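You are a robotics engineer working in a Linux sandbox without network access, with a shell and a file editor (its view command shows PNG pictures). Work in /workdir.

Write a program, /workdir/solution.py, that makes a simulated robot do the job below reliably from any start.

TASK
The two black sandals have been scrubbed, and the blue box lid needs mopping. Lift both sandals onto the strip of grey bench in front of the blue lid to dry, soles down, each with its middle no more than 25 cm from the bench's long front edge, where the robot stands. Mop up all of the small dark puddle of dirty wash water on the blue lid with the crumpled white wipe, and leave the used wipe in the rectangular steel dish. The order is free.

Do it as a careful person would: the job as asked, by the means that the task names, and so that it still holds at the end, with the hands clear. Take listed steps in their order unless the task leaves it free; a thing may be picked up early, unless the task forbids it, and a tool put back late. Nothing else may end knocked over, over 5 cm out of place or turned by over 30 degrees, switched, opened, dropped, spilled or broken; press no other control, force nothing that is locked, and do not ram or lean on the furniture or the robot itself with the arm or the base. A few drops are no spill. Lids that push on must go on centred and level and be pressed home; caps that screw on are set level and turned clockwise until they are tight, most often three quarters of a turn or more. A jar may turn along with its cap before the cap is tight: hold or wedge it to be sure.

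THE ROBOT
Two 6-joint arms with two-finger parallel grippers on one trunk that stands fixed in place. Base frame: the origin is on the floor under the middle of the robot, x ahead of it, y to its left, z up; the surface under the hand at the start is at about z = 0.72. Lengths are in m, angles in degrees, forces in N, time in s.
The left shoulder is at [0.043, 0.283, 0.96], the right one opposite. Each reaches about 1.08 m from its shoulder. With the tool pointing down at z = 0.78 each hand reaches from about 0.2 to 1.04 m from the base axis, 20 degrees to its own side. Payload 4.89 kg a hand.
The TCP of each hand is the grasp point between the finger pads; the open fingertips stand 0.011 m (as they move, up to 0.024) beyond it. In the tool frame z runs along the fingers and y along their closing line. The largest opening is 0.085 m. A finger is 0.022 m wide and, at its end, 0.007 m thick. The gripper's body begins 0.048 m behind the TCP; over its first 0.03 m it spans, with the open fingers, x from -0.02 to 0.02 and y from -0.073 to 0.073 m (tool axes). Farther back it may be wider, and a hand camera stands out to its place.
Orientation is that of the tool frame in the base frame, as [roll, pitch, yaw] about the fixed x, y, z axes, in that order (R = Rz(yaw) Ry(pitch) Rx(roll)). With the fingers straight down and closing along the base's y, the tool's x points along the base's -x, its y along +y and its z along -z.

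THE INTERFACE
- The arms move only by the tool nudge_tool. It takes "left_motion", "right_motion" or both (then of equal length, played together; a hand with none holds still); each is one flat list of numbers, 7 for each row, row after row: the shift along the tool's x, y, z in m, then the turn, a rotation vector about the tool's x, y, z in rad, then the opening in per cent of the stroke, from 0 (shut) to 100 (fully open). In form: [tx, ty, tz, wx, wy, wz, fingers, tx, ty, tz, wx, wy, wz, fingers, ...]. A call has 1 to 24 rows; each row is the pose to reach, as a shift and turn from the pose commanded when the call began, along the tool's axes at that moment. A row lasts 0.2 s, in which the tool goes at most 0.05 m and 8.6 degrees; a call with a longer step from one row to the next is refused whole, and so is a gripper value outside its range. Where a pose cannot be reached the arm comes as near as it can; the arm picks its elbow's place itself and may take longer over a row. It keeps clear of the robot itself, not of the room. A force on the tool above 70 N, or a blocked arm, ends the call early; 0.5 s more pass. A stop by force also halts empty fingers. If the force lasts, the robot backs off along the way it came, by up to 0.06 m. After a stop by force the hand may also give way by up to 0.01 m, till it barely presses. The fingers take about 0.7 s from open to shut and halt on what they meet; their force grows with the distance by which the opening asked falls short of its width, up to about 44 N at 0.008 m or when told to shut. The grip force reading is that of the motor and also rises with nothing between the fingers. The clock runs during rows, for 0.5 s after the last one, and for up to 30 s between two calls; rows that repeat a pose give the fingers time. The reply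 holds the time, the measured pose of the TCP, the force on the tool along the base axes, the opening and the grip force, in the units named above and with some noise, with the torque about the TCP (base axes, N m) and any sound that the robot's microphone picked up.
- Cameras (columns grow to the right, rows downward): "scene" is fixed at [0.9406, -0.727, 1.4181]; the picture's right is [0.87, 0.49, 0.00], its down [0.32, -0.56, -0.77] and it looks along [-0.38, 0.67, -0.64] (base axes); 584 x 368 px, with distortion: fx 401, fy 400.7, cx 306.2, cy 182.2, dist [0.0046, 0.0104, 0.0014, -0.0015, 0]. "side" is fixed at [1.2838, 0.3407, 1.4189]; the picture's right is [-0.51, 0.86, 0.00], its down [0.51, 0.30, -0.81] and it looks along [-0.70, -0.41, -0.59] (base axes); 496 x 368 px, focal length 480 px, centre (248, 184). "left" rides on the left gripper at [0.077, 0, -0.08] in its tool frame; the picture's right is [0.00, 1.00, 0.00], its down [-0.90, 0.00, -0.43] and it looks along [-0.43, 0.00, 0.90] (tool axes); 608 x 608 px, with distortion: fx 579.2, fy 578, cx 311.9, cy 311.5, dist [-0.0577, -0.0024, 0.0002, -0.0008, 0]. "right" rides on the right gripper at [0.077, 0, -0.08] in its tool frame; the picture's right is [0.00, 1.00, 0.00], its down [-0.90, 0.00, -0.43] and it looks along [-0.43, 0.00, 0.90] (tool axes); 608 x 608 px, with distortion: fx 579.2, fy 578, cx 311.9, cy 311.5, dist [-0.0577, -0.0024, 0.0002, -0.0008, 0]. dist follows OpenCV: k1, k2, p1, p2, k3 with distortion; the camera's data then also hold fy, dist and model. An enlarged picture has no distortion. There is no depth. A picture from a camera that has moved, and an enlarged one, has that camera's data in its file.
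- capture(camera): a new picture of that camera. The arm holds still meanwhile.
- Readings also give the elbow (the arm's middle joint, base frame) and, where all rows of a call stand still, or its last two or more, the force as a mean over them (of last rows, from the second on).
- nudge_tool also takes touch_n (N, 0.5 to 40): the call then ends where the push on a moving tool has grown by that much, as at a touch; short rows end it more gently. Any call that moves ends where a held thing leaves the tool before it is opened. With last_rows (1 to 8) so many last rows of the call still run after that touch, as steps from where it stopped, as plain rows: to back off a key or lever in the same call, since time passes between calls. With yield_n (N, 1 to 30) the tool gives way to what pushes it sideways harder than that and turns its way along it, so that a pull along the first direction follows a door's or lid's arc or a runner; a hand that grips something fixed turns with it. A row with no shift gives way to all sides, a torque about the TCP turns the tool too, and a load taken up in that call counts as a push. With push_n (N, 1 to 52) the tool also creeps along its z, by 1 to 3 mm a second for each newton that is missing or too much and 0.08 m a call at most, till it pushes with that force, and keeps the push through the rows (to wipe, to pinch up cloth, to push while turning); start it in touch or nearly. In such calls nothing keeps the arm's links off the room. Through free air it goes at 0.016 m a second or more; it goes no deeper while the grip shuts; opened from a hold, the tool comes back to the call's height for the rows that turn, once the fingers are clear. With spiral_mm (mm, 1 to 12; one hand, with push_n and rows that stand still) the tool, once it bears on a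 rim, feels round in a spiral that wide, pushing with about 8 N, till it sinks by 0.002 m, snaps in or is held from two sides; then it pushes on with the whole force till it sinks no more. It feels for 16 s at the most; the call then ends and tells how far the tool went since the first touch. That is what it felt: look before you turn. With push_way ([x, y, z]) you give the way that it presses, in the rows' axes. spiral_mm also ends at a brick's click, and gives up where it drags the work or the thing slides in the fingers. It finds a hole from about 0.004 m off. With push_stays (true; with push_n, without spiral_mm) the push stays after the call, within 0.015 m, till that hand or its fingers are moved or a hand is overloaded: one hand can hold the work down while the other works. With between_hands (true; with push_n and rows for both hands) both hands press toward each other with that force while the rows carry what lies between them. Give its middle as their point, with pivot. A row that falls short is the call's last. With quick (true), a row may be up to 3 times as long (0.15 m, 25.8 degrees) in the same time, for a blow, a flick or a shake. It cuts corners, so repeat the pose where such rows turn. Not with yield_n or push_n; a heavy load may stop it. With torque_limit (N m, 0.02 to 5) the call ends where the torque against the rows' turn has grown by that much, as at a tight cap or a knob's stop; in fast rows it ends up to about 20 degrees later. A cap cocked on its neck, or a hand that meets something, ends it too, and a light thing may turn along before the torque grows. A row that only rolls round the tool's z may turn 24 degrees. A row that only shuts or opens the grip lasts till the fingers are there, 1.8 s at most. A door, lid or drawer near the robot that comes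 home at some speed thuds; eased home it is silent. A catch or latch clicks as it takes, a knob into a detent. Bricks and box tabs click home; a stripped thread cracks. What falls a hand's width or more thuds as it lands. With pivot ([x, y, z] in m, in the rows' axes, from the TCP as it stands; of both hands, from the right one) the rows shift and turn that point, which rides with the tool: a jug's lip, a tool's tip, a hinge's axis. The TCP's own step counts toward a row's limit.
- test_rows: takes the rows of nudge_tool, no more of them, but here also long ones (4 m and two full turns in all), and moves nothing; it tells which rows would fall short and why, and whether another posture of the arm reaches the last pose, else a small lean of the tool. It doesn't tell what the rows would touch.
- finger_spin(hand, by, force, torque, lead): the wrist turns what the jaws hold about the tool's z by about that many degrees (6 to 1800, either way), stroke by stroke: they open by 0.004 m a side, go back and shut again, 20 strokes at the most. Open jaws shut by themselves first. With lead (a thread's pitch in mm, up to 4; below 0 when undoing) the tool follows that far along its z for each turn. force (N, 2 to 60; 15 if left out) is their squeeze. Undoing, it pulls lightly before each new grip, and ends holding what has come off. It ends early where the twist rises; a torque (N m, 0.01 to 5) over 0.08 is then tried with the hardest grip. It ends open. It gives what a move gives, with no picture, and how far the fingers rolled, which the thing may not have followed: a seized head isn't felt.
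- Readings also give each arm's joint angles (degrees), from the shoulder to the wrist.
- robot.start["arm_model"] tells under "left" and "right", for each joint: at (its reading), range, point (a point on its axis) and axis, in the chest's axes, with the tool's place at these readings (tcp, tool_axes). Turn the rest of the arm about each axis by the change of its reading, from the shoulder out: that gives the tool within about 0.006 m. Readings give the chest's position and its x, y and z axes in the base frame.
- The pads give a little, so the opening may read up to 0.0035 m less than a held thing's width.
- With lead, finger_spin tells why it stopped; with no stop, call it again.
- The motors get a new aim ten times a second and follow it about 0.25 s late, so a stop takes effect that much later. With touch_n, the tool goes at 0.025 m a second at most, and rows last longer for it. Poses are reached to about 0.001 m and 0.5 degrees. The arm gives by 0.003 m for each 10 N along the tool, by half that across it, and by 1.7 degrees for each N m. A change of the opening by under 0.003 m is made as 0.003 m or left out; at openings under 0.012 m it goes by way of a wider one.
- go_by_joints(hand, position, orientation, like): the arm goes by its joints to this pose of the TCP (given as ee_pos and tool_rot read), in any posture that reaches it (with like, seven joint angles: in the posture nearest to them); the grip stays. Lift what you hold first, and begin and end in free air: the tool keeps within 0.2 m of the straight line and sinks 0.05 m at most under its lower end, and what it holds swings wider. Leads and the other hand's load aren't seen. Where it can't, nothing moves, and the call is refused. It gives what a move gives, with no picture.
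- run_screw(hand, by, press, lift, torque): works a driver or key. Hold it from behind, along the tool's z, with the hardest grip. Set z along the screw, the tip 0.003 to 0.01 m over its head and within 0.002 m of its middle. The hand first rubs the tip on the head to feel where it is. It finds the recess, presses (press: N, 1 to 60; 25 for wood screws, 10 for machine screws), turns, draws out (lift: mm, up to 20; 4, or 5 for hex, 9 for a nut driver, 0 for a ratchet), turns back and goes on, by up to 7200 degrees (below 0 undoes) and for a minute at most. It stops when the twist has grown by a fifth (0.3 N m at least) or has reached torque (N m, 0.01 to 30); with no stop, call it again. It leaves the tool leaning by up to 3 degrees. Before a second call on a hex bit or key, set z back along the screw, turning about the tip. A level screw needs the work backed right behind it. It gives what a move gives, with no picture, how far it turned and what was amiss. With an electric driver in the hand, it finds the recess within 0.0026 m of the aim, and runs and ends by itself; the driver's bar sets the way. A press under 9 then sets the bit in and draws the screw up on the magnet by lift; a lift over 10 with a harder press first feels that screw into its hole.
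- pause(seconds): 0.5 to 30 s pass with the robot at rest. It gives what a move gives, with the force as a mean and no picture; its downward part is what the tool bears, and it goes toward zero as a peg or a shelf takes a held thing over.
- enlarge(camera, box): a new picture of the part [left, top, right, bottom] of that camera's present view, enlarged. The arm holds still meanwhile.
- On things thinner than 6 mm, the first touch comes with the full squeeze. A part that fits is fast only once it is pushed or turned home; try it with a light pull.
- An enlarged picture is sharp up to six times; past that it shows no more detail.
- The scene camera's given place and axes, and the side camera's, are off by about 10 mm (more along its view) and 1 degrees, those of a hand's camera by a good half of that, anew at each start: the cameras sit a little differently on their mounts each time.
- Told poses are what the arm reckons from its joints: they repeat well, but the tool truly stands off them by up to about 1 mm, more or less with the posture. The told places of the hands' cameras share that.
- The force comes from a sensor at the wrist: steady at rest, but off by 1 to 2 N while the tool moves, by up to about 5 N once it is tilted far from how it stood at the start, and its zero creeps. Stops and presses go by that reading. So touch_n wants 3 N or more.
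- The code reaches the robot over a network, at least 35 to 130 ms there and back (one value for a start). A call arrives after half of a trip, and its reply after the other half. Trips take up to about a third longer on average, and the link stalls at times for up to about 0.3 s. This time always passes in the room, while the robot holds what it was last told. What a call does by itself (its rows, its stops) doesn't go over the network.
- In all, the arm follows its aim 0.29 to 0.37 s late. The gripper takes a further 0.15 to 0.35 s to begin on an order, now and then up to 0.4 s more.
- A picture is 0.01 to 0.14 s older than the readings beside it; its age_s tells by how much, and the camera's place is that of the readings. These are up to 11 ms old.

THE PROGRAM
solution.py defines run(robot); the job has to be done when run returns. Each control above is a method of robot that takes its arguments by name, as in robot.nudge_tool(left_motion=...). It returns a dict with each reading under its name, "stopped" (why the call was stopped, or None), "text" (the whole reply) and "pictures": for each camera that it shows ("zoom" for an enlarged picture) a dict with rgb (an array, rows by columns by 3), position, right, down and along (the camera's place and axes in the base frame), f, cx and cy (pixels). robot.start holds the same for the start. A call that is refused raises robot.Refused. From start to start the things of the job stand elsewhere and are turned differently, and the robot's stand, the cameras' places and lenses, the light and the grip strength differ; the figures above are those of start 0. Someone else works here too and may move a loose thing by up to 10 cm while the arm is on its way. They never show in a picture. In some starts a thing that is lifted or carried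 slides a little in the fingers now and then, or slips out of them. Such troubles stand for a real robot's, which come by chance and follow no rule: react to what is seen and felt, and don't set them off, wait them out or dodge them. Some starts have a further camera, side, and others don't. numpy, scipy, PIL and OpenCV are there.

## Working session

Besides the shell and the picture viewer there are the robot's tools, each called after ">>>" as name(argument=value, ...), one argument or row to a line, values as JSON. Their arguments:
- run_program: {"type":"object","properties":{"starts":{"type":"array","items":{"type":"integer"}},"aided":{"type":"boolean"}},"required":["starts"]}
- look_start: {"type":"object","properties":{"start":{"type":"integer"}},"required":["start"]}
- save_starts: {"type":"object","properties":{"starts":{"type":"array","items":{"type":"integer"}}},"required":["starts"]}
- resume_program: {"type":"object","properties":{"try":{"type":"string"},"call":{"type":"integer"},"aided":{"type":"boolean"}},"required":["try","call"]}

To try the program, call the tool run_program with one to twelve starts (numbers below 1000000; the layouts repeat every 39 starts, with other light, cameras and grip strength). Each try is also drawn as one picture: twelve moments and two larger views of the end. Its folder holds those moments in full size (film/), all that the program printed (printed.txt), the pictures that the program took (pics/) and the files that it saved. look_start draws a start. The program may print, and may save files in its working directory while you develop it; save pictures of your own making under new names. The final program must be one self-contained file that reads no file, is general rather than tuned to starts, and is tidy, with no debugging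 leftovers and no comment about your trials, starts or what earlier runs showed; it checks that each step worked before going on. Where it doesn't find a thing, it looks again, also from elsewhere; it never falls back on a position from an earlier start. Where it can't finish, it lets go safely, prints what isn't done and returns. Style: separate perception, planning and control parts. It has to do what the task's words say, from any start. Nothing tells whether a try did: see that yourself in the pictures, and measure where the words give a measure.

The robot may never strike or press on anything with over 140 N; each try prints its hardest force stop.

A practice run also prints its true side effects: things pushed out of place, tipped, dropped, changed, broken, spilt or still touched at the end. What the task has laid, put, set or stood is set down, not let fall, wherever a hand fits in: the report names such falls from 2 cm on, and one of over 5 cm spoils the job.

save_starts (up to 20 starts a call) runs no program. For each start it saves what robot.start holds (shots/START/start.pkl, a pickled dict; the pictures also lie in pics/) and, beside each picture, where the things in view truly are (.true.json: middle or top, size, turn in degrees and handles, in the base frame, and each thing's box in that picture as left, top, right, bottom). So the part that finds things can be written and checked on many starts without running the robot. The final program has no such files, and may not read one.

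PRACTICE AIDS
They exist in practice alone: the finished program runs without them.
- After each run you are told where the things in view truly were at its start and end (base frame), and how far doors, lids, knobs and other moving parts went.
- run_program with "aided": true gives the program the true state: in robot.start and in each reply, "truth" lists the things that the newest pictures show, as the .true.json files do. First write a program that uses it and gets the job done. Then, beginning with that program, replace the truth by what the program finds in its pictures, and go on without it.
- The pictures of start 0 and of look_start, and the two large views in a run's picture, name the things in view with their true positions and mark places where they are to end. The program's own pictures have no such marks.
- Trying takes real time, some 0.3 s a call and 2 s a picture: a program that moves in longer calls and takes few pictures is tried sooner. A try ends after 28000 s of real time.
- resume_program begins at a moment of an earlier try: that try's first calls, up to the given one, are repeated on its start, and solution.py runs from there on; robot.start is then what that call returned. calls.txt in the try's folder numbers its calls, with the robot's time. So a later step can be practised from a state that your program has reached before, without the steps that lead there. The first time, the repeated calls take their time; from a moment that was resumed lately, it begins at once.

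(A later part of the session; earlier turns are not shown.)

```bash
cd /workdir; ls; ls src dev runs | head -100; wc -l src/*; cat dev/build.sh; cat src/0_head.py src/2_plan.py
```

```text
dev
pics
runs
shots
solution.py
src
start0
view
dev:
base.py
build.sh
c1.py
e1.py
e10.py
e11.py
e12.py
e13.py
e14.py
e2.py
e3.py
e4.py
e5.py
e6.py
e7.py
e8.py
e9.py
fit2.py
fitshape.py
hook.py
layouts.py
lib.py
mont.py
mounts.pkl
p1.py
p2.py
per0.py
reach.py
showmop.py
showmop2.py
sum6.py
t1.py
t2.py
t3.py
t4.py
wetq.py
x1.py
x2.py
x3.py
x4.py
x5.py
x6.py

runs:
003_start0
004_start0
005_start0
005_start12
005_start13
005_start9
006_start2
006_start3
006_start8
007_start0
007_start3
007_start8
008_start0
008_start9
009_start0
010_start0
011_start0
012_start0
013_start0
014_start0
015_start0
016_start0
017_start14
017_start24
017_start6
017_start9
018_start0
018_start12
018_start17
018_start19
018_start21
018_start25
018_start3
018_start8
019_start0
019_start17
019_start2
019_start25
019_start3
019_start9
020_start3
021_start0
021_start2
021_start3
022_start3
022_start8
023_start10
023_start3
024_start3
024_start8
025_start3
026_start10
026_start3
026_start8

   45 src/0_head.py
  207 src/1a_view.py
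  326 src/1b_things.py
  305 src/2_plan.py
   96 src/3a_hand.py
  151 src/3b_scene.py
  103 src/3c_sandals.py
  161 src/3d_wipe.py
   18 src/9_run.py
 1412 total
#!/bin/sh
# usage: dev/build.sh [extra files appended after the sources]
cat src/*.py "$@" > solution.py && python3 -c "import ast;ast.parse(open('solution.py').read())" && wc -l solution.py
"""Set two sandals on the bench strip, mop the puddle on the lid, leave the wipe in the dish.

Lengths are in m, angles in degrees, forces in N. A flat pose is (x, y, yaw) on the bench.
"""

import itertools
import math
from dataclasses import dataclass

import cv2
import numpy as np
from scipy import ndimage, signal
from scipy.interpolate import PchipInterpolator
from scipy.optimize import least_squares
from scipy.spatial.transform import Rotation

TOP = 0.72                      # height of the bench and of the lid
UP = np.array([0.0, 0.0, 1.0])
SIDES = {"left": 1, "right": -1}


def heading(yaw):
    """Level unit vector at this yaw."""
    return np.array([np.cos(np.radians(yaw)), np.sin(np.radians(yaw)), 0.0])


def bearing(vector):
    return np.degrees(np.arctan2(vector[1], vector[0]))


def apart(one, other):
    """Level distance between two places."""
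    return np.hypot(one[0] - other[0], one[1] - other[1])


def nearest_turn(yaw, reference, period=360.0):
    """The angle that equals yaw up to whole periods and lies nearest to the reference."""
    return reference + (yaw - reference + period / 2) % period - period / 2


def placed(points, pose):
    """Base-frame places of a thing's own points (z over the bench) when it lies at a flat pose."""
    axes = np.array([heading(pose[2]), heading(pose[2] + 90), UP])
    return np.asarray(points) @ axes + [pose[0], pose[1], TOP]



# ------------------------------------------------------------------------------------------------
# Planning
# ------------------------------------------------------------------------------------------------

OPEN_TIP, SHUT_TIP = 0.011, 0.024       # how far the fingertips stand beyond the TCP
FREE_HEIGHT = 0.135                     # a TCP this high over the bench has its fingers above all things
CAMERA_PLACE = np.array([0.077, 0.0, -0.08])
CAMERA_AXIS = np.array([-0.43, 0.0, 0.903])


@dataclass(frozen=True)
class Pose:
    """A pose of the TCP: the hand's camera looks toward yaw, the fingers lean that way by tilt."""
    position: np.ndarray
    yaw: float
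    tilt: float = 0.0

    @classmethod
    def at_tip(cls, tip, yaw, tilt=0.0, length=OPEN_TIP):
        return cls(tip - length * cls(tip, yaw, tilt).axes[:, 2], yaw, tilt)

    @classmethod
    def looking_at(cls, target, distance, yaw, tilt):
        offset = cls(UP, yaw, tilt).axes @ (distance * CAMERA_AXIS + CAMERA_PLACE)
        return cls([*target[:2], TOP] - offset, yaw, tilt)

    @property
    def axes(self):
        ahead, tilt = heading(self.yaw), np.radians(self.tilt)
        return np.c_[-ahead * np.cos(tilt) - UP * np.sin(tilt), heading(self.yaw + 90),
                     ahead * np.sin(tilt) - UP * np.cos(tilt)]

    def shifted(self, offset):
        return Pose(self.position + offset, self.yaw, self.tilt)

    def backed(self, distance):
        return self.shifted(-distance * self.axes[:, 2])

    def at_height(self, height):
        return self.shifted(UP * (TOP + height - self.position[2]))

    def toward(self, other, share):
        return Pose(self.position + share * (other.position - self.position),
                    self.yaw + share * (other.yaw - self.yaw), self.tilt + share * (other.tilt - self.tilt))


def subdivided(path, step, turn):
    """The poses after the first of a path, with so many between them that no move is over step or turn."""
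    poses = []
    for begin, end in zip(path, path[1:]):
        count = math.ceil(max(np.linalg.norm(end.position - begin.position) / step,
                              np.hypot(end.yaw - begin.yaw, end.tilt - begin.tilt) / turn, 1))
        poses += [begin.toward(end, (index + 1) / count) for index in range(count)]
    return poses


class Arm:
    """What an arm can reach with its elbow up and its hand pointing down."""
    HAND_LENGTH, WRIST_LINK, SIDE_OFFSET = 0.242, 0.1, 0.127
    SPAN = (0.22, 0.806)
    ROLL_LIMIT = 169

    def __init__(self, side):
        self.side = side
        self.shoulder = np.array([0.06, 0.42 * side, 0.96])
        self.rest = Pose(np.array([0.42, 0.55 * side, TOP + 0.33]), 0.0)

    def posture(self, pose):
        """The bearing of the arm's plane, the span from shoulder to wrist, and the wrist's roll."""
        x, y, z = pose.axes.T
        wrist = pose.position - self.HAND_LENGTH * z - self.shoulder
        offset = np.arcsin(min(1.0, self.SIDE_OFFSET / np.hypot(*wrist[:2])))
        plane = bearing(wrist) + self.side * np.degrees(offset)
        link = np.cross(z, heading(plane + 90))
        link /= np.linalg.norm(link)
        joint = wrist - self.WRIST_LINK * link
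        roll = np.degrees(np.arctan2(-link @ y, -link @ x))
        return plane, np.hypot(joint @ heading(plane), joint[2]), nearest_turn(roll, pose.yaw - plane)

    def wound(self, pose):
        """The same pose with the yaw that lies in the wrist's range."""
        roll = self.posture(pose)[2]
        return Pose(pose.position, pose.yaw + nearest_turn(roll, 0) - roll, pose.tilt)

    def reaches(self, *poses):
        return all(self.SPAN[0] < span < self.SPAN[1] and abs(roll) < self.ROLL_LIMIT
                   for _, span, roll in map(self.posture, poses))

    def drawn_in(self, pose):
        """The pose, moved level toward the shoulder till it is in reach."""
        inward = heading(bearing(self.shoulder - pose.position))
        options = (pose.shifted(inward * step) for step in np.arange(0, 0.3, 0.005))
        return next((option for option in options if self.posture(option)[1] < self.SPAN[1]), pose)

    def view_pose(self, target, distance, yaw):
        """A pose that shows the target from as straight above, and as near this yaw, as reach allows."""
        turns = itertools.product(range(-180, 181, 15), range(-25, 26, 5))
        for turn, tilt in sorted(turns, key=lambda option: abs(option[0]) / 6 + option[1]):
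            pose = self.wound(Pose.looking_at(target, distance, yaw + turn, tilt))
            if self.reaches(pose):
                return pose
        return self.drawn_in(Pose.looking_at(target, distance, bearing(target[:2] - self.shoulder[:2]), 10))


ARMS = {hand: Arm(side) for hand, side in SIDES.items()}


class Room:
    """How much room the things leave at each place of the workspace."""

    def __init__(self, clutter, outlines):
        taken = np.any([clutter, *map(WORKSPACE.fill, outlines)], axis=0)
        self.room = (ndimage.distance_transform_edt(~taken) - ndimage.distance_transform_edt(taken)) * WORKSPACE.cell

    def at(self, points):
        return WORKSPACE.sample(self.room, points)

    def crowding(self, sandals, wanted):
        """For a sandal at each flat pose: 0 with the wanted room all round, about 1 where it touches."""
        body = np.r_[SANDAL.outline[::3], SANDAL.outline[::9] * 0.5]
        lack = np.maximum(1 - self.at([placed(body, sandal) for sandal in sandals]) / wanted, 0) ** 2
        return 0.5 * lack.max(axis=1) + 2 * lack.mean(axis=1)


SOLE_WAIST = -0.057
FOOTBED_ENDS = {-0.09: -0.01, 0.1: 0.06}    # a place to press, and the one that the sandal then turns about
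HOVER = 0.08
CARRY_LIFT = 0.03
GOAL_DEPTH = 0.17
STRIP_DEPTHS = (0.08, 0.225)


def on_strip(bench, sandal):
    depth, left = bench.local(sandal)
    return STRIP_DEPTHS[0] < depth < STRIP_DEPTHS[1] and abs(left) < bench.local(bench.lid)[1].max() - 0.03


@dataclass(frozen=True)
class SoleGrasp:
    """The jaws round the sole just behind the strap, the only place where they span a sandal.

    turn: the hand's yaw less the sandal's, a multiple of 180. lean: of the hand, away from the strap.
    """
    hand: str
    turn: float
    lean: float

    def pose(self, sandal):
        tip = placed([SOLE_WAIST + 0.0003 * self.lean, -0.0017 * sandal[3], 0.012], sandal)
        return Pose.at_tip(tip, sandal[2] + self.turn, self.lean * np.cos(np.radians(self.turn)))


def sole_grasps(sandal):
    """All grasps that the wrists allow, each with the span that it asks of its arm."""
    for (hand, arm), turn, lean in itertools.product(ARMS.items(), (0, 180), range(0, 21, 5)):
        pose = arm.wound(SoleGrasp(hand, turn, lean).pose(sandal))
        _, span, roll = arm.posture(pose)
        if abs(roll) < arm.ROLL_LIMIT and (turn == 0 or lean <= 10):
            yield SoleGrasp(hand, pose.yaw - sandal[2], lean), max(span, arm.posture(pose.backed(HOVER))[1])


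def grasp_lack(sandal, bench, room):
    """By how much a sandal lies too far off, too near the bench's back edge or too near a thing for a grasp."""
    fingers = placed([[SOLE_WAIST, 0.06, 0], [SOLE_WAIST, -0.06, 0]], sandal)
    return max(min(span for _, span in sole_grasps(sandal)) - Arm.SPAN[1],
               0.03 - bench.inset(fingers.mean(axis=0)), 0.012 - room.at(fingers).min())


def plan_grasp(sandal, bench, room):
    """A nearly upright grasp that an arm can make well within its reach, or None."""
    if grasp_lack(sandal, bench, room) > 0:
        return None
    options = [(20 * span + abs(grasp.lean - 7) / 5 + abs(ARMS[grasp.hand].posture(grasp.pose(sandal))[2]) / 60, grasp)
               for grasp, span in sole_grasps(sandal) if Arm.SPAN[0] < span <= Arm.SPAN[1]]
    return min(options, key=lambda option: option[0])[1] if options else None


def plan_goal(sandal, grasp, bench, room):
    """A roomy place on the strip before the lid, best with the sandal square to the bench, or None."""
    arm = ARMS[grasp.hand]
    half = bench.local(bench.lid)[1].max() - 0.08
    goals = [np.r_[placed([GOAL_DEPTH, left, 0], bench.front)[:2], yaw, sandal[3]]
             for left in np.arange(-half, half, 0.02)
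             for yaw in nearest_turn(bench.front[2], sandal[2], 180) + np.arange(-180, 181, 15)]
    goals = np.array([goal for goal in goals if arm.reaches(grasp.pose(goal))])
    if not len(goals):
        return None
    costs = (10 * room.crowding(goals, 0.02) + 2 * room.crowding(goals, 0.07)
             + 3 * abs(bench.local(goals)[1] - 0.11 * arm.side)
             + 0.5 * abs(np.sin(np.radians(goals[:, 2] - bench.front[2]))) + abs(goals[:, 2] - sandal[2]) / 200)
    goal = goals[costs.argmin()]
    return goal if room.crowding([goal], 0.02)[0] < 0.5 else None


def plan_route(sandal, goal, grasp, bench, room):
    """The sandal's states on a way to the goal that keeps over the bench and clear of things, or None."""
    aside = np.r_[heading(bearing(goal - sandal) + 90), 0.0]
    routes = []
    for share, offset, turned in itertools.product((0.2, 0.4, 0.6, 0.8), np.arange(-0.2, 0.21, 0.04), (0, 0.5, 1)):
        via = sandal + (goal - sandal) * [share, share, turned, 0] + offset * aside
        route = np.r_[np.linspace(sandal, via, 10), np.linspace(via, goal, 10)[1:]]
        steps = np.linalg.norm(np.diff(route, axis=0) * [1, 1, 0.002, 0], axis=1)
        if bench.covers(via, 0.05):
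            routes.append((steps @ (1 + 20 * room.crowding(route[1:], 0.04)), route))
    for _, route in sorted(routes, key=lambda option: option[0]):
        if ARMS[grasp.hand].reaches(*(grasp.pose(state).shifted(UP * CARRY_LIFT) for state in route)):
            return route[[0, 9, 18]]
    return None


def towed(sandal, end, shift):
    """The state of a sandal that is drawn along by one end of its footbed and trails after it."""
    state = sandal.copy()
    for _ in range(10):
        stay = placed([FOOTBED_ENDS[end], 0, 0], state)
        point = placed([end, 0, 0], state) + shift / 10
        state[2] = nearest_turn(bearing((point - stay) * np.sign(end)), state[2])
        state[:2] = (point - end * heading(state[2]))[:2]
    return state


def plan_tow(sandal, bench, room):
    """Hand, pose on the footbed and shift that bring a sandal nearer to being grasped, or None."""
    options = []
    for (hand, arm), end in itertools.product(ARMS.items(), FOOTBED_ENDS):
        tip = placed([end, 0, SANDAL.SOLE_TOP], sandal)
        outward = bearing(tip - arm.shoulder)
        presses = (Pose.at_tip(tip, outward, tilt, SHUT_TIP) for tilt in range(0, 26, 5))
        press = next((pose for pose in presses if arm.reaches(pose, pose.shifted(UP * HOVER))), None)
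        if press is None or not bench.covers(tip, 0.02):
            continue
        for way, length in itertools.product(bench.front[2] + np.arange(105, 256, 15), (0.04, 0.07)):
            shift = length * heading(way)
            outcomes = [sandal + [*(0.7 * shift), 0], towed(sandal, end, 0.8 * shift)]
            passed = np.array([state for share in (0.2, 0.4, 0.7, 1.0)
                               for state in (sandal + [*(share * shift), 0], towed(sandal, end, share * shift))])
            if ((tip[:2] - sandal[:2]) @ shift[:2] < -0.2 * abs(end) * length or not arm.reaches(press.shifted(shift))
                    or bench.inset(passed).min() < min(bench.inset(sandal), 0.08)):
                continue
            lack = np.mean([max(grasp_lack(state, bench, room) + 0.01, 0) for state in outcomes])
            cost = (5 * room.crowding(passed, 0.03).mean() + 40 * lack + 5 * length + press.tilt / 100
                    + abs(outcomes[1][2] - sandal[2]) / 60)
            options.append((cost, hand, press, shift))
    return min(options, key=lambda option: option[0])[1:] if options else None


WIPE_RADIUS = 0.06
WIPE_CARRY = 0.068      # height of the TCP that keeps a pinched wipe just off the bench and the dish


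def plan_upright(arm, place, closing, room, yaw_now):
    """An upright pose over a place with the jaws closing along this bearing and room for the camera."""
    yaws = nearest_turn(closing + 90, yaw_now, 180) + np.array([0, 180])
    poses = [arm.wound(Pose(np.r_[place[:2], TOP + WIPE_CARRY], yaw)) for yaw in yaws]

    def cost(pose):
        camera = pose.position + pose.axes @ CAMERA_PLACE
        return abs(pose.yaw - yaw_now) / 180 + 60 * max(0.07 - room.at(camera[None])[0], 0)

    return min((pose for pose in poses if arm.reaches(pose)), key=cost, default=None)


def plan_pinch(arm, wipe, dish, room, yaw_now):
    """Pose and opening that gather the wipe lengthwise, the fingers clear of things and of the dish's rim."""
    grid = Grid.around(dish, 0.3, 0.002)
    rim = morph(grid.fill(placed(rectangle(DISH_HALF - 0.004), dish)), cv2.MORPH_GRADIENT, grid.disc(0.008))
    shifts = np.arange(-0.04, 0.041, 0.01)
    options = itertools.product(shifts, shifts, range(-90, 90, 15), (100, 70, 45))
    for dx, dy, turn, opening in sorted(options, key=lambda o: 1500 * np.hypot(*o[:2]) + abs(o[2]) / 3 - o[3] / 2):
        pinch = wipe + [dx, dy, turn]
        reach = 0.000425 * opening + 0.007
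        swept = placed([[x, y, 0] for x in np.linspace(-reach, reach, 11) for y in (-0.011, 0.011)], pinch)
        if room.at(swept).min() > 0.02 and not grid.sample(rim.astype(float), swept).any():
            pose = plan_upright(arm, pinch, pinch[2], room, yaw_now)
            if pose is not None:
                return pose, opening
    return None


def plan_carry_height(start, end, room):
    """How high to take the wipe from one place to another: low where nothing stands in the way."""
    return WIPE_CARRY if room.at(np.linspace(start, end, 30)[1:-1]).min() > WIPE_RADIUS - 0.01 else FREE_HEIGHT


class DabPlanner:
    """Learns which parts of the held wipe still soak up water, and aims those at what is left."""

    def __init__(self, grid):
        self.grid = grid
        self.offsets = Grid.around((0, 0), WIPE_RADIUS, grid.cell).points()[..., :2]
        radius = np.linalg.norm(self.offsets, axis=-1)
        self.hope = 0.3 * np.exp(-0.5 * (radius / 0.02) ** 2) + 0.1 * (radius < 0.045)
        self.soaked, self.met = np.zeros((2, *radius.shape))

    def aim(self, wet):
        soaked, met = (ndimage.gaussian_filter(raster, 0.002 / self.grid.cell) for raster in (self.soaked, self.met))
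        gains = signal.correlate(wet, (soaked + 0.3 * self.hope) / (met + 0.3), "same", "fft")
        return self.grid.place(np.unravel_index(gains.argmax(), gains.shape))

    def learn(self, place, before, after):
        before, after = (self.grid.sample(wet, place + self.offsets) for wet in (before, after))
        self.soaked = 0.9 * self.soaked + before - after
        self.met = 0.9 * self.met + before
```

```bash
cd /workdir; cat src/3a_hand.py src/3b_scene.py
```

```text
# ------------------------------------------------------------------------------------------------
# Control
# ------------------------------------------------------------------------------------------------

ROW_TURN = 7.8


class Trouble(Exception):
    """A step did not work out."""


class Hand:
    """One arm with its gripper and camera."""

    def __init__(self, robot, name):
        self.robot, self.name, self.arm = robot, name, ARMS[name]
        self.reply = robot.start
        self.opening = 100.0
        self.mount = np.zeros(6)

    def reading(self, what):
        return np.asarray(self.reply[f"{self.name}_{what}"])

    @property
    def width(self):
        return float(self.reading("gripper_width"))

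    @property
    def axes(self):
        return Rotation.from_euler("xyz", self.reading("tool_rot"), degrees=True).as_matrix()

    @property
    def pose(self):
        _, y, z = self.axes.T
        yaw = bearing(y) - 90
        tilt = np.degrees(np.arctan2(z @ heading(yaw), -z[2]))
        return self.arm.wound(Pose(self.reading("ee_pos"), yaw, tilt))

    def send(self, rows, openings=None, **options):
        """Play rows of shift and turn; False where the robot stopped them."""
        openings = openings or [self.opening] * len(rows)
        motion = [float(value) for row, opening in zip(rows, openings) for value in (*row, opening)]
        self.reply = self.robot.nudge_tool(**{f"{self.name}_motion": motion}, **options)
        return not self.reply["stopped"]

    def follow(self, *path, step=0.048, **options):
        """Go through the poses in straight lines; False where the robot stopped on the way."""
        for _ in range(12):
            start, axes = self.pose, self.axes
            poses = subdivided((start, *path), step, ROW_TURN)
            rows = [np.r_[(pose.position - start.position) @ axes,
                          Rotation.from_matrix(axes.T @ pose.axes).as_rotvec()] for pose in poses[:20]]
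            lead = math.ceil(np.degrees(np.linalg.norm(rows[0][3:])) / (ROW_TURN + 0.5))
            rows = [rows[0] * index / lead for index in range(1, lead)] + rows
            if not self.send(rows[:24], **options):
                return False
            path = poses[20:]
            if not path:
                return True
        return False

    def fly(self, goal):
        """Go to a pose by way of the free air over the things."""
        goal = self.arm.wound(goal)
        rises = [pose.at_height(FREE_HEIGHT) for pose in (self.pose, goal) if pose.position[2] < TOP + FREE_HEIGHT]
        way = subdivided((self.pose, *rises, goal), 0.042, ROW_TURN - 0.5)
        if not self.follow(*map(self.arm.drawn_in, way)):
            raise Trouble(f"the {self.name} hand was stopped on its way")

    def check_at(self, goal, tolerance=0.006):
        if np.linalg.norm(self.pose.position - goal.position) > tolerance:
            self.follow(self.arm.wound(goal))
        if np.linalg.norm(self.pose.position - goal.position) > tolerance:
            raise Trouble(f"the {self.name} hand did not reach its aim")

    def grip(self, *openings, **options):
        """Take the jaws through these openings, in per cent, and keep them at the last."""
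        self.opening = openings[-1]
        for _ in range(3):
            if self.send(np.zeros((len(openings) + 1, 6)), [*openings, self.opening], **options):
                return
            openings = [self.opening]

    def load(self):
        """Force and torque on the resting hand, along the tool's axes."""
        self.send(np.zeros((2, 6)))
        return np.r_[self.reading("wrist_force") @ self.axes, self.reading("ft_torque") @ self.axes]

    def capture(self):
        return View(self.robot.capture(camera=self.name)["pictures"][self.name], self.mount)

    def rest(self):
        if np.linalg.norm(self.pose.position - self.arm.rest.position) > 0.05:
            self.fly(self.arm.rest)


class Scene:
    """What the hands' cameras have shown of the bench, kept up to date by looking again."""
    SURVEY = {"left": [(0.42, 0.42), (0.42, 0.1), (0.8, 0.4), (0.85, 0.08)],
              "right": [(0.42, -0.2), (0.48, -0.48), (0.8, -0.45), (0.86, -0.15)]}
    CALIBRATION = [  # aim beside the puddle, distance, yaw of the left hand, tilt
        ((0, 0), 0.45, -150, -25), ((0, 0), 0.24, -150, -10), ((0, 0), 0.26, -90, 10),
        ((0.04, 0.04), 0.26, -30, -20), ((-0.03, -0.03), 0.28, 30, 5), ((0, 0), 0.4, 30, -5)]

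    def __init__(self, robot):
        self.hands = {name: Hand(robot, name) for name in SIDES}
        self.bench = self.clutter = self.puddle = self.dish = self.wipe = None
        self.sandals = []
        self.surveys = 0

    def take(self, name):
        """The hand of this name, with the other one out of its way."""
        for hand in self.hands.values():
            if hand.name != name:
                hand.rest()
        return self.hands[name]

    def nearest_hand(self, place):
        return self.take(min(ARMS, key=lambda name: apart(ARMS[name].shoulder, place)))

    def look(self, hand, target, distance, yaw):
        hand.fly(hand.arm.view_pose(np.asarray(target), distance, yaw))
        return hand.capture()

    def survey(self):
        """Look over the whole bench, each time from other sides, and find all things anew."""
        views = []
        swing = (0, 50, -50)[self.surveys % 3]
        self.surveys += 1
        for name, targets in self.SURVEY.items():
            hand = self.take(name)
            views += [self.look(hand, target, 0.55, swing - hand.arm.side * 120 * (target[0] > 0.7))
                      for target in targets]
        self.find_bench(views)
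        self.puddle = self.puddle if self.puddle is not None else find_puddle(views, self.bench.lid)
        for name in reversed(SIDES):
            if self.puddle is not None and not self.hands[name].mount.any():
                self.calibrate(self.take(name))
        self.find_bench(views)
        self.find_things(views)

    def find_bench(self, views):
        lid = find_lid(views)
        front = None if lid is None else find_front_edge(views, lid)
        if front is not None:
            self.bench = Bench(lid, front)
        if self.bench is None:
            raise Trouble("the blue lid and the bench's front edge were not found")

    def calibrate(self, hand):
        """Learn how the hand's camera sits on its mount from views of the puddle."""
        views = []
        for aside, distance, yaw, tilt in self.CALIBRATION:
            pose = Pose.looking_at(self.puddle + aside, distance, yaw * hand.arm.side, tilt)
            hand.fly(hand.arm.drawn_in(pose))
            views.append(hand.capture())
        mount = fit_mount(views, self.puddle)
        if mount is not None:
            hand.mount[:] = mount

    def find_things(self, views):
        self.sandals = []
        self.clutter = find_clutter(views, self.bench)
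        for view in views:
            self.note_sandals(find_sandals(view, self.bench))
        dishes = [dish for view in views if (dish := find_dish(view, self.bench, self.sandals))]
        self.dish = max(dishes, key=lambda dish: dish[1])[0] if dishes else None
        wipes = [wipe for view in views for wipe in find_wipes(view, self.bench, self.outlines() + [self.bench.lid])]
        self.wipe = max(wipes, key=lambda wipe: wipe[1])[0] if wipes else None
        for thing, half in ((self.dish, DISH_HALF), (self.wipe, WIPE_HALF)):
            if thing is not None:
                self.clutter &= ~WORKSPACE.fill(placed(rectangle(half), thing), 0.025)

    def note_sandals(self, seen):
        for sandal in seen:
            self.sandals = [known for known in self.sandals if apart(known, sandal) > 0.085] + [sandal]
            self.clutter &= ~WORKSPACE.fill(placed(SANDAL.outline, sandal), 0.03)

    def outlines(self, but=None):
        """The outlines of the sandals and the dish."""
        outlines = [placed(SANDAL.outline, sandal) for sandal in self.sandals if sandal is not but]
        return outlines + ([] if self.dish is None else [placed(rectangle(DISH_HALF), self.dish)])

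    def room_for(self, sandal):
        puddle = [] if self.puddle is None else [placed(rectangle((0.025, 0.025)), [*self.puddle, 0])]
        wipe = [] if self.wipe is None else [placed(rectangle(WIPE_HALF), self.wipe)]
        return Room(self.clutter, self.outlines(but=sandal) + puddle + wipe)

    def room_over_dish(self):
        """The room that the things leave which are taller than the dish."""
        return Room(self.clutter, [placed(SANDAL.outline, sandal) for sandal in self.sandals])

    def wipes_in(self, view):
        return [wipe for wipe in find_wipes(view, self.bench, self.outlines())
                if WORKSPACE.sample(ndimage.maximum_filter(self.clutter, 9), wipe[0][None])[0] == 0]

    def inspect_sandal(self, guess):
        """Look from above for the sandal last known at this state; its state now, or None."""
        self.sandals = [known for known in self.sandals if known is not guess]
        others = list(self.sandals)
        for distance, turn in ((0.42, 0), (0.55, 90), (0.45, 180), (0.55, -90)):
            hand = self.nearest_hand(guess)
            view = self.look(hand, guess, distance, nearest_turn(guess[2], hand.pose.yaw, 180) + turn)
            seen = find_sandals(view, self.bench)
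            seen = [sandal for sandal in seen if all(apart(sandal, other) > 0.03 for other in others)]
            if seen:
                guess = min(seen, key=lambda sandal: apart(sandal, guess))
                if share_shown(view, placed(SANDAL.outline, guess)) > 0.9:
                    self.note_sandals([guess])
                    return guess
        return None

    def close_views(self, thing):
        """Views of a thing from above, each from another side and from farther off than the last."""
        for distance, turn in ((0.36, 0), (0.45, 90), (0.55, -90)):
            hand = self.nearest_hand(thing)
            yield self.look(hand, thing, distance, hand.pose.yaw + turn)

    def inspect_dish(self):
        while True:
            for view in () if self.dish is None else self.close_views(self.dish):
                dish = find_dish(view, self.bench, self.sandals)
                if dish is not None and dish[1] > DISH_GOOD_FIT:
                    self.dish = dish[0]
                    return view
            self.search("the dish")

    def inspect_wipe(self):
        while True:
            for view in () if self.wipe is None else self.close_views(self.wipe):
                wipe = max(self.wipes_in(view), key=lambda wipe: wipe[1], default=None)
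                if wipe is not None:
                    self.wipe = wipe[0]
                    if wipe[2]:
                        return self.wipe
            self.search("the wipe")

    def search(self, what):
        if self.surveys >= 5:
            raise Trouble(f"{what} was not found")
        self.survey()

    def wipe_in_dish(self):
        view = self.inspect_dish()
        return not self.wipes_in(view) and apart(self.wipe, self.dish) < 0.03
```

```bash
cd /workdir; cat src/3c_sandals.py src/3d_wipe.py src/9_run.py; cat dev/hook.py dev/x6.py dev/x5.py
```

```text
def dry_sandals(scene):
    """Bring both sandals onto the strip; True once both have been seen lying there."""
    for _ in range(20):
        try:
            waiting = [sandal for sandal in scene.sandals if not on_strip(scene.bench, sandal)]
            if waiting:
                advance_sandal(scene, min(waiting, key=lambda sandal: sandal[0]))
            elif len(scene.sandals) < 2 and scene.surveys < 5:
                scene.survey()
            else:
                break
        except Trouble as trouble:
            print(f"Trying again: {trouble}.")
    return sum(on_strip(scene.bench, sandal) for sandal in scene.sandals) >= 2


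def advance_sandal(scene, guess):
    """Lift a sandal onto the strip, or first draw it toward a place where it can be grasped."""
    sandal = scene.inspect_sandal(guess)
    if sandal is None or on_strip(scene.bench, sandal):
        return
    room = scene.room_for(sandal)
    grasp = plan_grasp(sandal, scene.bench, room)
    if grasp is None:
        sandal[:] = tow_sandal(scene, sandal, room)
    else:
        sandal[:] = lift_sandal(scene, sandal, grasp, room)
        scene.inspect_sandal(sandal)


def approach_sandal(hand, hover, sandal):
    """Go to a pose just over the sandal and have a last look before the hand goes down."""
    hand.fly(hover)
    hand.check_at(hover)
    state, quality = fit_sandal(hand.capture(), sandal)
    if quality < 0.5 or apart(state, sandal) > 0.012 or abs(state[2] - sandal[2]) > 6:
        raise Trouble("the sandal is no longer where it was seen")


def tow_sandal(scene, sandal, room):
    """Draw a sandal nearer with the fingertips on its footbed; where it should lie afterwards."""
    plan = plan_tow(sandal, scene.bench, room)
    if plan is None:
        raise Trouble("a sandal lies out of reach")
    name, press, shift = plan
    hand = scene.take(name)
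    approach_sandal(hand, press.shifted(UP * HOVER), sandal)
    hand.grip(0)
    hand.follow(press.shifted(-UP * 0.01), step=0.006, touch_n=4)
    on_footbed = abs(hand.pose.position[2] - press.position[2]) < 0.008
    if on_footbed:
        hand.follow(hand.pose.shifted(shift), step=0.008, push_n=5, push_way=list(-UP @ hand.axes))
    hand.follow(hand.pose.shifted(UP * HOVER))
    hand.grip(100)
    return sandal + [*(0.8 * shift), 0] if on_footbed else sandal


def lift_sandal(scene, sandal, grasp, room):
    """Carry a sandal to the strip, low over the bench; where it should lie afterwards."""
    goal = plan_goal(sandal, grasp, scene.bench, room)
    route = None if goal is None else plan_route(sandal, goal, grasp, scene.bench, room)
    if route is None:
        raise Trouble("there is no free way to the strip")
    hand = scene.take(grasp.hand)
    approach_sandal(hand, grasp.pose(sandal).backed(HOVER), sandal)
    get_round_sole(hand, grasp.pose(sandal))
    hand.grip(0)
    for state, step in zip(route, (0.01, 0.025, 0.025)):
        if not holds_sandal(hand) or not hand.follow(grasp.pose(state).shifted(UP * CARRY_LIFT), step=step):
            break
    pose = hand.pose
    state = np.r_[0, 0, pose.yaw - grasp.turn, sandal[3]]
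    state[:2] = (pose.position - grasp.pose(state).position)[:2]
    if holds_sandal(hand):
        hand.follow(grasp.pose(state).shifted(UP * 0.001), step=0.006, touch_n=12)
    else:
        print("The sandal is not in the fingers.")
    hand.grip(100)
    hand.follow(hand.pose.backed(HOVER), step=0.015)
    return state


def get_round_sole(hand, pose):
    """Lower the open jaws, which just span the sole; where a finger lands on it, move over to that side."""
    hover = pose.backed(HOVER)
    for _ in range(4):
        if not hand.follow(pose.backed(0.018), step=0.008, touch_n=6):
            break
        free = hand.load()
        hand.follow(pose, step=0.005)
        load = hand.load() - free
        if abs(load[3]) < 0.2 and np.linalg.norm(hand.pose.position - pose.position) < 0.005:
            return
        pose = pose.shifted(-0.002 * np.sign(load[3]) * pose.axes[:, 1])
        hand.follow(hand.pose.backed(0.025))
    hand.follow(hover)
    raise Trouble("the fingers did not get round the sole")


def holds_sandal(hand):
    return 0.04 < hand.width < 0.08


DAB_HEIGHT = SHUT_TIP + 0.0022      # the wipe just touches: a firmer dab or a stroke spreads the water
DRY_AREA = 3e-6                     # m2 of standing water, or as much in thin films, that count as nothing
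MOST_DABS = 60


class Mop:
    """The wipe, in one hand or on the bench."""

    def __init__(self, scene):
        self.scene = scene
        self.hand = None
        self.gripped = False

    @property
    def held(self):
        return self.gripped and self.hand.width > 0.0009

    def fetch(self):
        """Find the wipe and pinch it up, unless it is in the fingers."""
        for _ in range(6):
            if self.held:
                return
            try:
                self.let_go()
                self.pinch(self.scene.inspect_wipe())
            except Trouble as trouble:
                print(f"Trying again: {trouble}.")
        if not self.held:
            raise Trouble("the wipe could not be picked up")

    def pinch(self, wipe):
        scene = self.scene
        hand = self.hand = scene.take(self.hand.name) if self.hand else scene.nearest_hand(wipe)
        plan = plan_pinch(hand.arm, wipe, scene.dish, scene.room_over_dish(), hand.pose.yaw)
        if plan is None:
            raise Trouble("there is no room to pinch the wipe")
        pose, opening = plan
        hand.fly(pose.at_height(0.11))
        if any(whole and apart(seen, wipe) > 0.035 for seen, _, whole in scene.wipes_in(hand.capture())):
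            raise Trouble("the wipe is no longer where it was seen")
        hand.opening = opening
        hand.follow(pose.at_height(0.055))
        hand.follow(pose.at_height(0.0), step=0.005, touch_n=4)
        if hand.pose.position[2] > TOP + 0.034:
            raise Trouble("the fingers met something above the wipe")
        hand.grip(opening * 2 / 3, opening / 3, 0, push_n=4)
        self.gripped = True
        hand.follow(pose, step=0.015)
        if not self.held:
            raise Trouble("the wipe did not come up")

    def carry(self, goal):
        hand = self.hand
        goal = hand.arm.wound(goal)
        height = plan_carry_height(hand.pose.position, goal.position, self.scene.room_over_dish())
        hand.follow(hand.pose.at_height(height), goal.at_height(height), goal, step=0.03)
        if not self.held:
            raise Trouble("the wipe slipped out of the fingers")
        hand.check_at(goal)

    def dab(self, place, aside):
        """Rest the wipe on the lid at this place for a while, and bring it back aside."""
        down = Pose(np.r_[place, TOP + DAB_HEIGHT], self.hand.pose.yaw)
        lowering = [down.shifted(UP * rise) for rise in (0.036, 0.024, 0.012, 0.004)]
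        if self.hand.follow(*lowering, *[down] * 15):
            self.hand.follow(*lowering[2::-2], self.hand.arm.wound(aside))
        self.carry(aside) if apart(self.hand.pose.position, aside.position) > 0.01 or not self.held else None

    def let_go(self):
        """Leave the fingers empty and open, and the wipe lying where the hand is."""
        if self.hand is None or self.hand.opening == 100:
            return
        hand = self.hand
        if self.held:
            hand.follow(hand.pose.at_height(SHUT_TIP - 0.004), step=0.005, touch_n=4)
        self.gripped = False
        hand.grip(max(25, hand.opening))
        hand.follow(hand.pose.at_height(0.1), step=0.015)
        hand.grip(100)


class PuddleWatch:
    """The free hand's camera, looking at the puddle from two sides in turn."""

    def __init__(self, scene, mop):
        self.mop = mop
        self.hand = next(hand for hand in scene.hands.values() if hand is not mop.hand)
        self.grid = Grid.around(scene.puddle, 0.085, 0.001)
        centre = np.r_[scene.puddle, TOP]
        outward = scene.bench.front[2] + 90 * self.hand.arm.side
        self.aside = Pose(centre - 0.15 * heading(outward) + UP * WIPE_CARRY, outward)
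        mop.carry(self.aside)
        self.posts = []
        for swing in (30, 5, -20):
            way = outward + swing * self.hand.arm.side
            pose = Pose(centre + 0.21 * heading(way) + UP * 0.24, way + 180, 5)
            self.hand.fly(pose)
            self.posts.append((pose, WaterGauge(self.hand.capture(), self.grid, scene.bench.lid)))
        self.posts = sorted(self.posts, key=lambda post: -post[1].clarity)[:2]

    def wetness(self):
        pose, gauge = self.posts[0]
        if apart(self.hand.pose.position, pose.position) > 0.002:
            self.hand.fly(pose)
        return gauge.wetness(self.hand.capture())

    def is_dry(self, wet):
        return wet.sum() * self.grid.cell ** 2 < DRY_AREA

    def change_sides(self):
        self.posts.reverse()


def mop_puddle(scene, mop):
    """Dab at the water till none shows from either side; True then."""
    watch = planner = None
    dabs = 0
    for _ in range(6):
        try:
            mop.fetch()
            watch = watch or PuddleWatch(scene, mop)
            mop.carry(watch.aside)
            planner = DabPlanner(watch.grid)
            wet = watch.wetness()
            while dabs < MOST_DABS:
                if watch.is_dry(wet):
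                    watch.change_sides()
                    wet = watch.wetness()
                    if watch.is_dry(wet):
                        return True
                place = planner.aim(wet)
                dabs += 1
                mop.dab(place, watch.aside)
                before, wet = wet, watch.wetness()
                planner.learn(place, before, wet)
            return False
        except Trouble as trouble:
            print(f"Trying again: {trouble}.")
    return False


def stow_wipe(scene, mop):
    """Lay the wipe in the dish; True once it has been seen lying there."""
    for _ in range(4):
        try:
            mop.fetch()
            hand = scene.take(mop.hand.name)
            pose = plan_upright(hand.arm, scene.dish, scene.dish[2] + 90, scene.room_over_dish(), hand.pose.yaw)
            if pose is None:
                raise Trouble("the dish lies out of reach")
            mop.carry(pose)
            mop.let_go()
            scene.wipe = np.r_[pose.position[:2], scene.dish[2]]
            if scene.wipe_in_dish():
                return True
            mop.pinch(scene.wipe)
        except Trouble as trouble:
            print(f"Trying again: {trouble}.")
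    return False


def mop_and_stow(scene, mop):
    """Whether the puddle is gone, and whether the wipe lies in the dish."""
    while scene.puddle is None:
        scene.search("the puddle")
    scene.inspect_dish()
    return mop_puddle(scene, mop), stow_wipe(scene, mop)


def run(robot):
    scene = Scene(robot)
    mop = Mop(scene)
    scene.survey()
    dry_sandals(scene)
    print(mop_and_stow(scene, mop))
    for hand in scene.hands.values():
        hand.rest()


# ---- development hook (not part of the final program) ----
import builtins, pickle, time, traceback
np.set_printoptions(precision=4, suppress=True, linewidth=200)
_log = open("log.txt", "w"); _S = {"clock": 0, "truth": {}, "views": [], "last": None}
def L(*a): builtins.print("%6.1f" % _S["clock"], *a, file=_log, flush=True)
def print(*a): L("PRINT", *a); builtins.print(*a)
class _Robot:
    def __init__(s, r): s.r = r; s.start = r.start; s.Refused = r.Refused; s.n = 0
    def __getattr__(s, name):
        def call(**k):
            r = getattr(s.r, name)(**k); s.n += 1
            _S["clock"] = r.get("clock", _S["clock"]); _S["last"] = r
            for t in r.get("truth") or []: _S["truth"][t["name"]] = t
            if name == "capture":
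                import sys
                f = sys._getframe(); tags = []
                while f: tags.append(f.f_code.co_name); f = f.f_back
                pic = dict(r["pictures"][k["camera"]]); pic["rgb"] = cv2.imencode(".png", pic["rgb"])[1]
                _S["views"].append(("/".join(tags[2:5]), k["camera"], pic, r.get("truth") or []))
            if name == "nudge_tool":
                h = "left" if "left_motion" in k else "right"
                o = {a: b for a, b in k.items() if "motion" not in a and a != "push_way"}
                if r["stopped"] or r[h + "_ee_pos"][2] < .80:
                    L("   #%d" % s.n, h, r[h + "_ee_pos"], "F", r[h + "_wrist_force"], "w", r[h + "_gripper_width"], r[h + "_finger_force"], o or "", _held(r, h), (r["stopped"] or "")[:110])
            return r
        return call
def _held(r, h):
    out = ""
    for t in r.get("truth") or []:
        if "centre" in t and apart(t["centre"], r[h + "_ee_pos"]) < .14:
            if "sandal" in t["name"]: out += " S[%.3f %.3f %d t%d f%d]" % (*t["centre"][:2], t["yaw"], t["tilt"], 1000 * (t["foot_top_z"][0] - .72))
            if "wipe" in t["name"]: out += " W[%.3f %.3f %.3f lo%d top%d]" % (*t["centre"], 1000 * (min(c[2] for c in t["own_corners"]) - .72), 1000 * (t["top_z"] - .72))
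    return out
def _brief(v):
    if isinstance(v, (tuple, list)): return [_brief(x) for x in v]
    return v
def _err(state, names):
    ts = [_S["truth"][n] for n in names if n in _S["truth"]]
    if state is None or not ts: return ""
    t = min(ts, key=lambda t: apart(t["centre"], state))
    return "ERR %s dyaw %.1f tilt %s z %s" % (np.round((state[:2] - t["centre"][:2]) * 1e3, 1), nearest_turn(state[2] - t.get("yaw", 0), 0, 360 if len(names) > 1 else 180), t.get("tilt"), t["centre"][2])
_SN = ["black left sandal", "black right sandal"]
def _wrap(owner, name, names=None):
    f = owner[name] if isinstance(owner, dict) else getattr(owner, name)
    def g(*a, **k):
        t = time.process_time(); v = f(*a, **k)
        L(name, str(_brief(v)).replace("\n", "").replace("array", ""), _err(v, names) if names else "", "cpu %.1f" % (time.process_time() - t))
        return v
    owner.__setitem__(name, g) if isinstance(owner, dict) else setattr(owner, name, g)
for _n in ("fit_mount", "plan_grasp", "plan_goal", "plan_tow", "plan_pinch", "plan_carry_height", "dry_sandals", "mop_puddle", "stow_wipe"): _wrap(globals(), _n)
_wrap(Scene, "inspect_sandal", _SN); _wrap(Scene, "inspect_wipe", ["white wipe"]); _wrap(Scene, "wipes_in"); _wrap(Scene, "wipe_in_dish")
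_fd = find_dish
def find_dish(*a):
    v = _fd(*a)
    if "scene" in _S: L("find_dish", v and (round(v[1], 2), _err(v[0], ["steel dish for used swabs"])))
    return v
_wt = WaterGauge.wetness
def _wetness(s, view):
    v = _wt(s, view); L("wet %.0f max %.2f clarity %.2f" % (v.sum(), v.max(), s.clarity)); return v
WaterGauge.wetness = _wetness
_ft = Scene.find_things
def _find_things(s, views):
    _ft(s, views); _S["scene"] = s
    L("things", s.bench.front, s.puddle, [_err(x, _SN) for x in s.sandals], "dish", _err(s.dish, ["steel dish for used swabs"]), "wipe", s.wipe, _err(s.wipe, ["white wipe"]))
Scene.find_things = _find_things
_run = run
def run(robot):
    try: _run(_Robot(robot))
    except Exception: L(traceback.format_exc()); builtins.print('CRASH', traceback.format_exc()[-200:])
    finally:
        s = _S.get("scene")
        pickle.dump((_S["views"], s and {h: s.hands[h].mount for h in SIDES}, s and (s.bench.lid, s.bench.front, s.clutter), _S.get("extra")), open("views2.pkl", "wb")); L("end")


import builtins,random,os
random.seed(os.urandom(8))
_log=open('log.txt','w')
def run(robot):
    Hs={h:Hand(robot,h) for h in SIDES};last={t['name']:t for t in robot.start['truth']};H=Hs['left'];Hs['right'].rest()
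    def T():
        for t in H.reply['truth']:last[t['name']]=t
        return last[name]
    def S():t=T();return np.r_[t['centre'][:2],t['yaw'],1]
    def F():return H.reading('wrist_force')
    def tf():t=T();return 't%d f%d'%(t['tilt'],1000*(t['foot_top_z'][0]-.72))
    def P(*a):builtins.print(*a,file=_log,flush=True)
    name='black left sandal'
    if abs(S()[2])>100:
      for x,lean,way in((.118,15,1),(.114,15,1),(.122,15,-1),(.118,0,1),(.118,30,-1),(.116,10,1)):
        for _ in range(2):
            s=S();g=lambda s,l:H.arm.wound(Pose.at_tip(placed([x,-.003,.012],s),s[2]+180,l))
            while not H.arm.reaches(g(s,lean),g(s,lean).backed(.08)) and lean<40:lean+=5
            p=g(s,lean);H.fly(p.backed(.08))
        H.follow(p.backed(.02));ok=H.follow(p,step=.005,touch_n=15);out='toe %d %d ok%d dz%d F%s'%(x*1e3,lean,ok,1e3*(H.pose.position[2]-p.position[2]),F().round())
        H.grip(0);out+=' w%d/%d F%s %s %s'%(H.width*1e3,H.reading('finger_force'),F().round(),tf(),((S()-s)[:3]*[1e3,1e3,1]).round())
        goal=s+way*np.array([-.06,0,12,0]);H.follow(p.shifted(UP*.005));H.follow(g(goal,lean).shifted(UP*.005),step=.012);out+=' | w%d F%s %s'%(H.width*1e3,F().round(),tf())
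        H.follow(g(goal,lean));H.grip(100);H.follow(H.pose.backed(.08));H.follow(H.arm.drawn_in(H.pose.at_height(.2)));d=S()-goal;P(out,tf(),(d[:2]*1e3).round(),round(nearest_turn(d[2],0)))
    name='black right sandal';H.fly(Pose(np.r_[S()[:2],.95],-44.))
    for i in range(36):
        lean=random.choice([0,5,10,15,20]);x=-.057+.0003*lean+random.choice([-.004,-.002,0,.002,.003]);h=random.choice([.009,.011,.013,.015]);turn=0 if i>=24 else 180
        if turn:lean=min(lean,15)
        for _ in range(2):
            s=S();p=H.arm.wound(Pose.at_tip(placed([x,-.0017,h],s),s[2]+turn,-lean if turn else lean))
            if _==0 or apart(p.backed(.07).position,H.pose.position)>.02:H.follow(p.backed(.07))
        ok=H.follow(p,step=.012);out='waist x%.1f h%d l%d turn%d | dz%d F%s'%(x*1e3,h*1e3,lean,turn,1e3*(H.pose.position[2]-p.position[2]),F().round())
        H.grip(0);H.follow(p.shifted(UP*.03),step=.01);out+=' w%d/%d | %s'%(H.width*1e3,H.reading('finger_force'),tf())
        H.follow(p.shifted(UP*.03+[-.03,0,0]),p.shifted(UP*.03),step=.015);out+=' | '+tf()
        H.follow(p.shifted(UP*.002),step=.01);H.grip(100);H.follow(p.backed(.07),step=.025);P(out)
        if T()['tilt']>20:break


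def mop_puddle(scene, mop):
    mop.fetch()
    watch = PuddleWatch(scene, mop)
    watch.wetness(); watch.change_sides(); watch.wetness()
```

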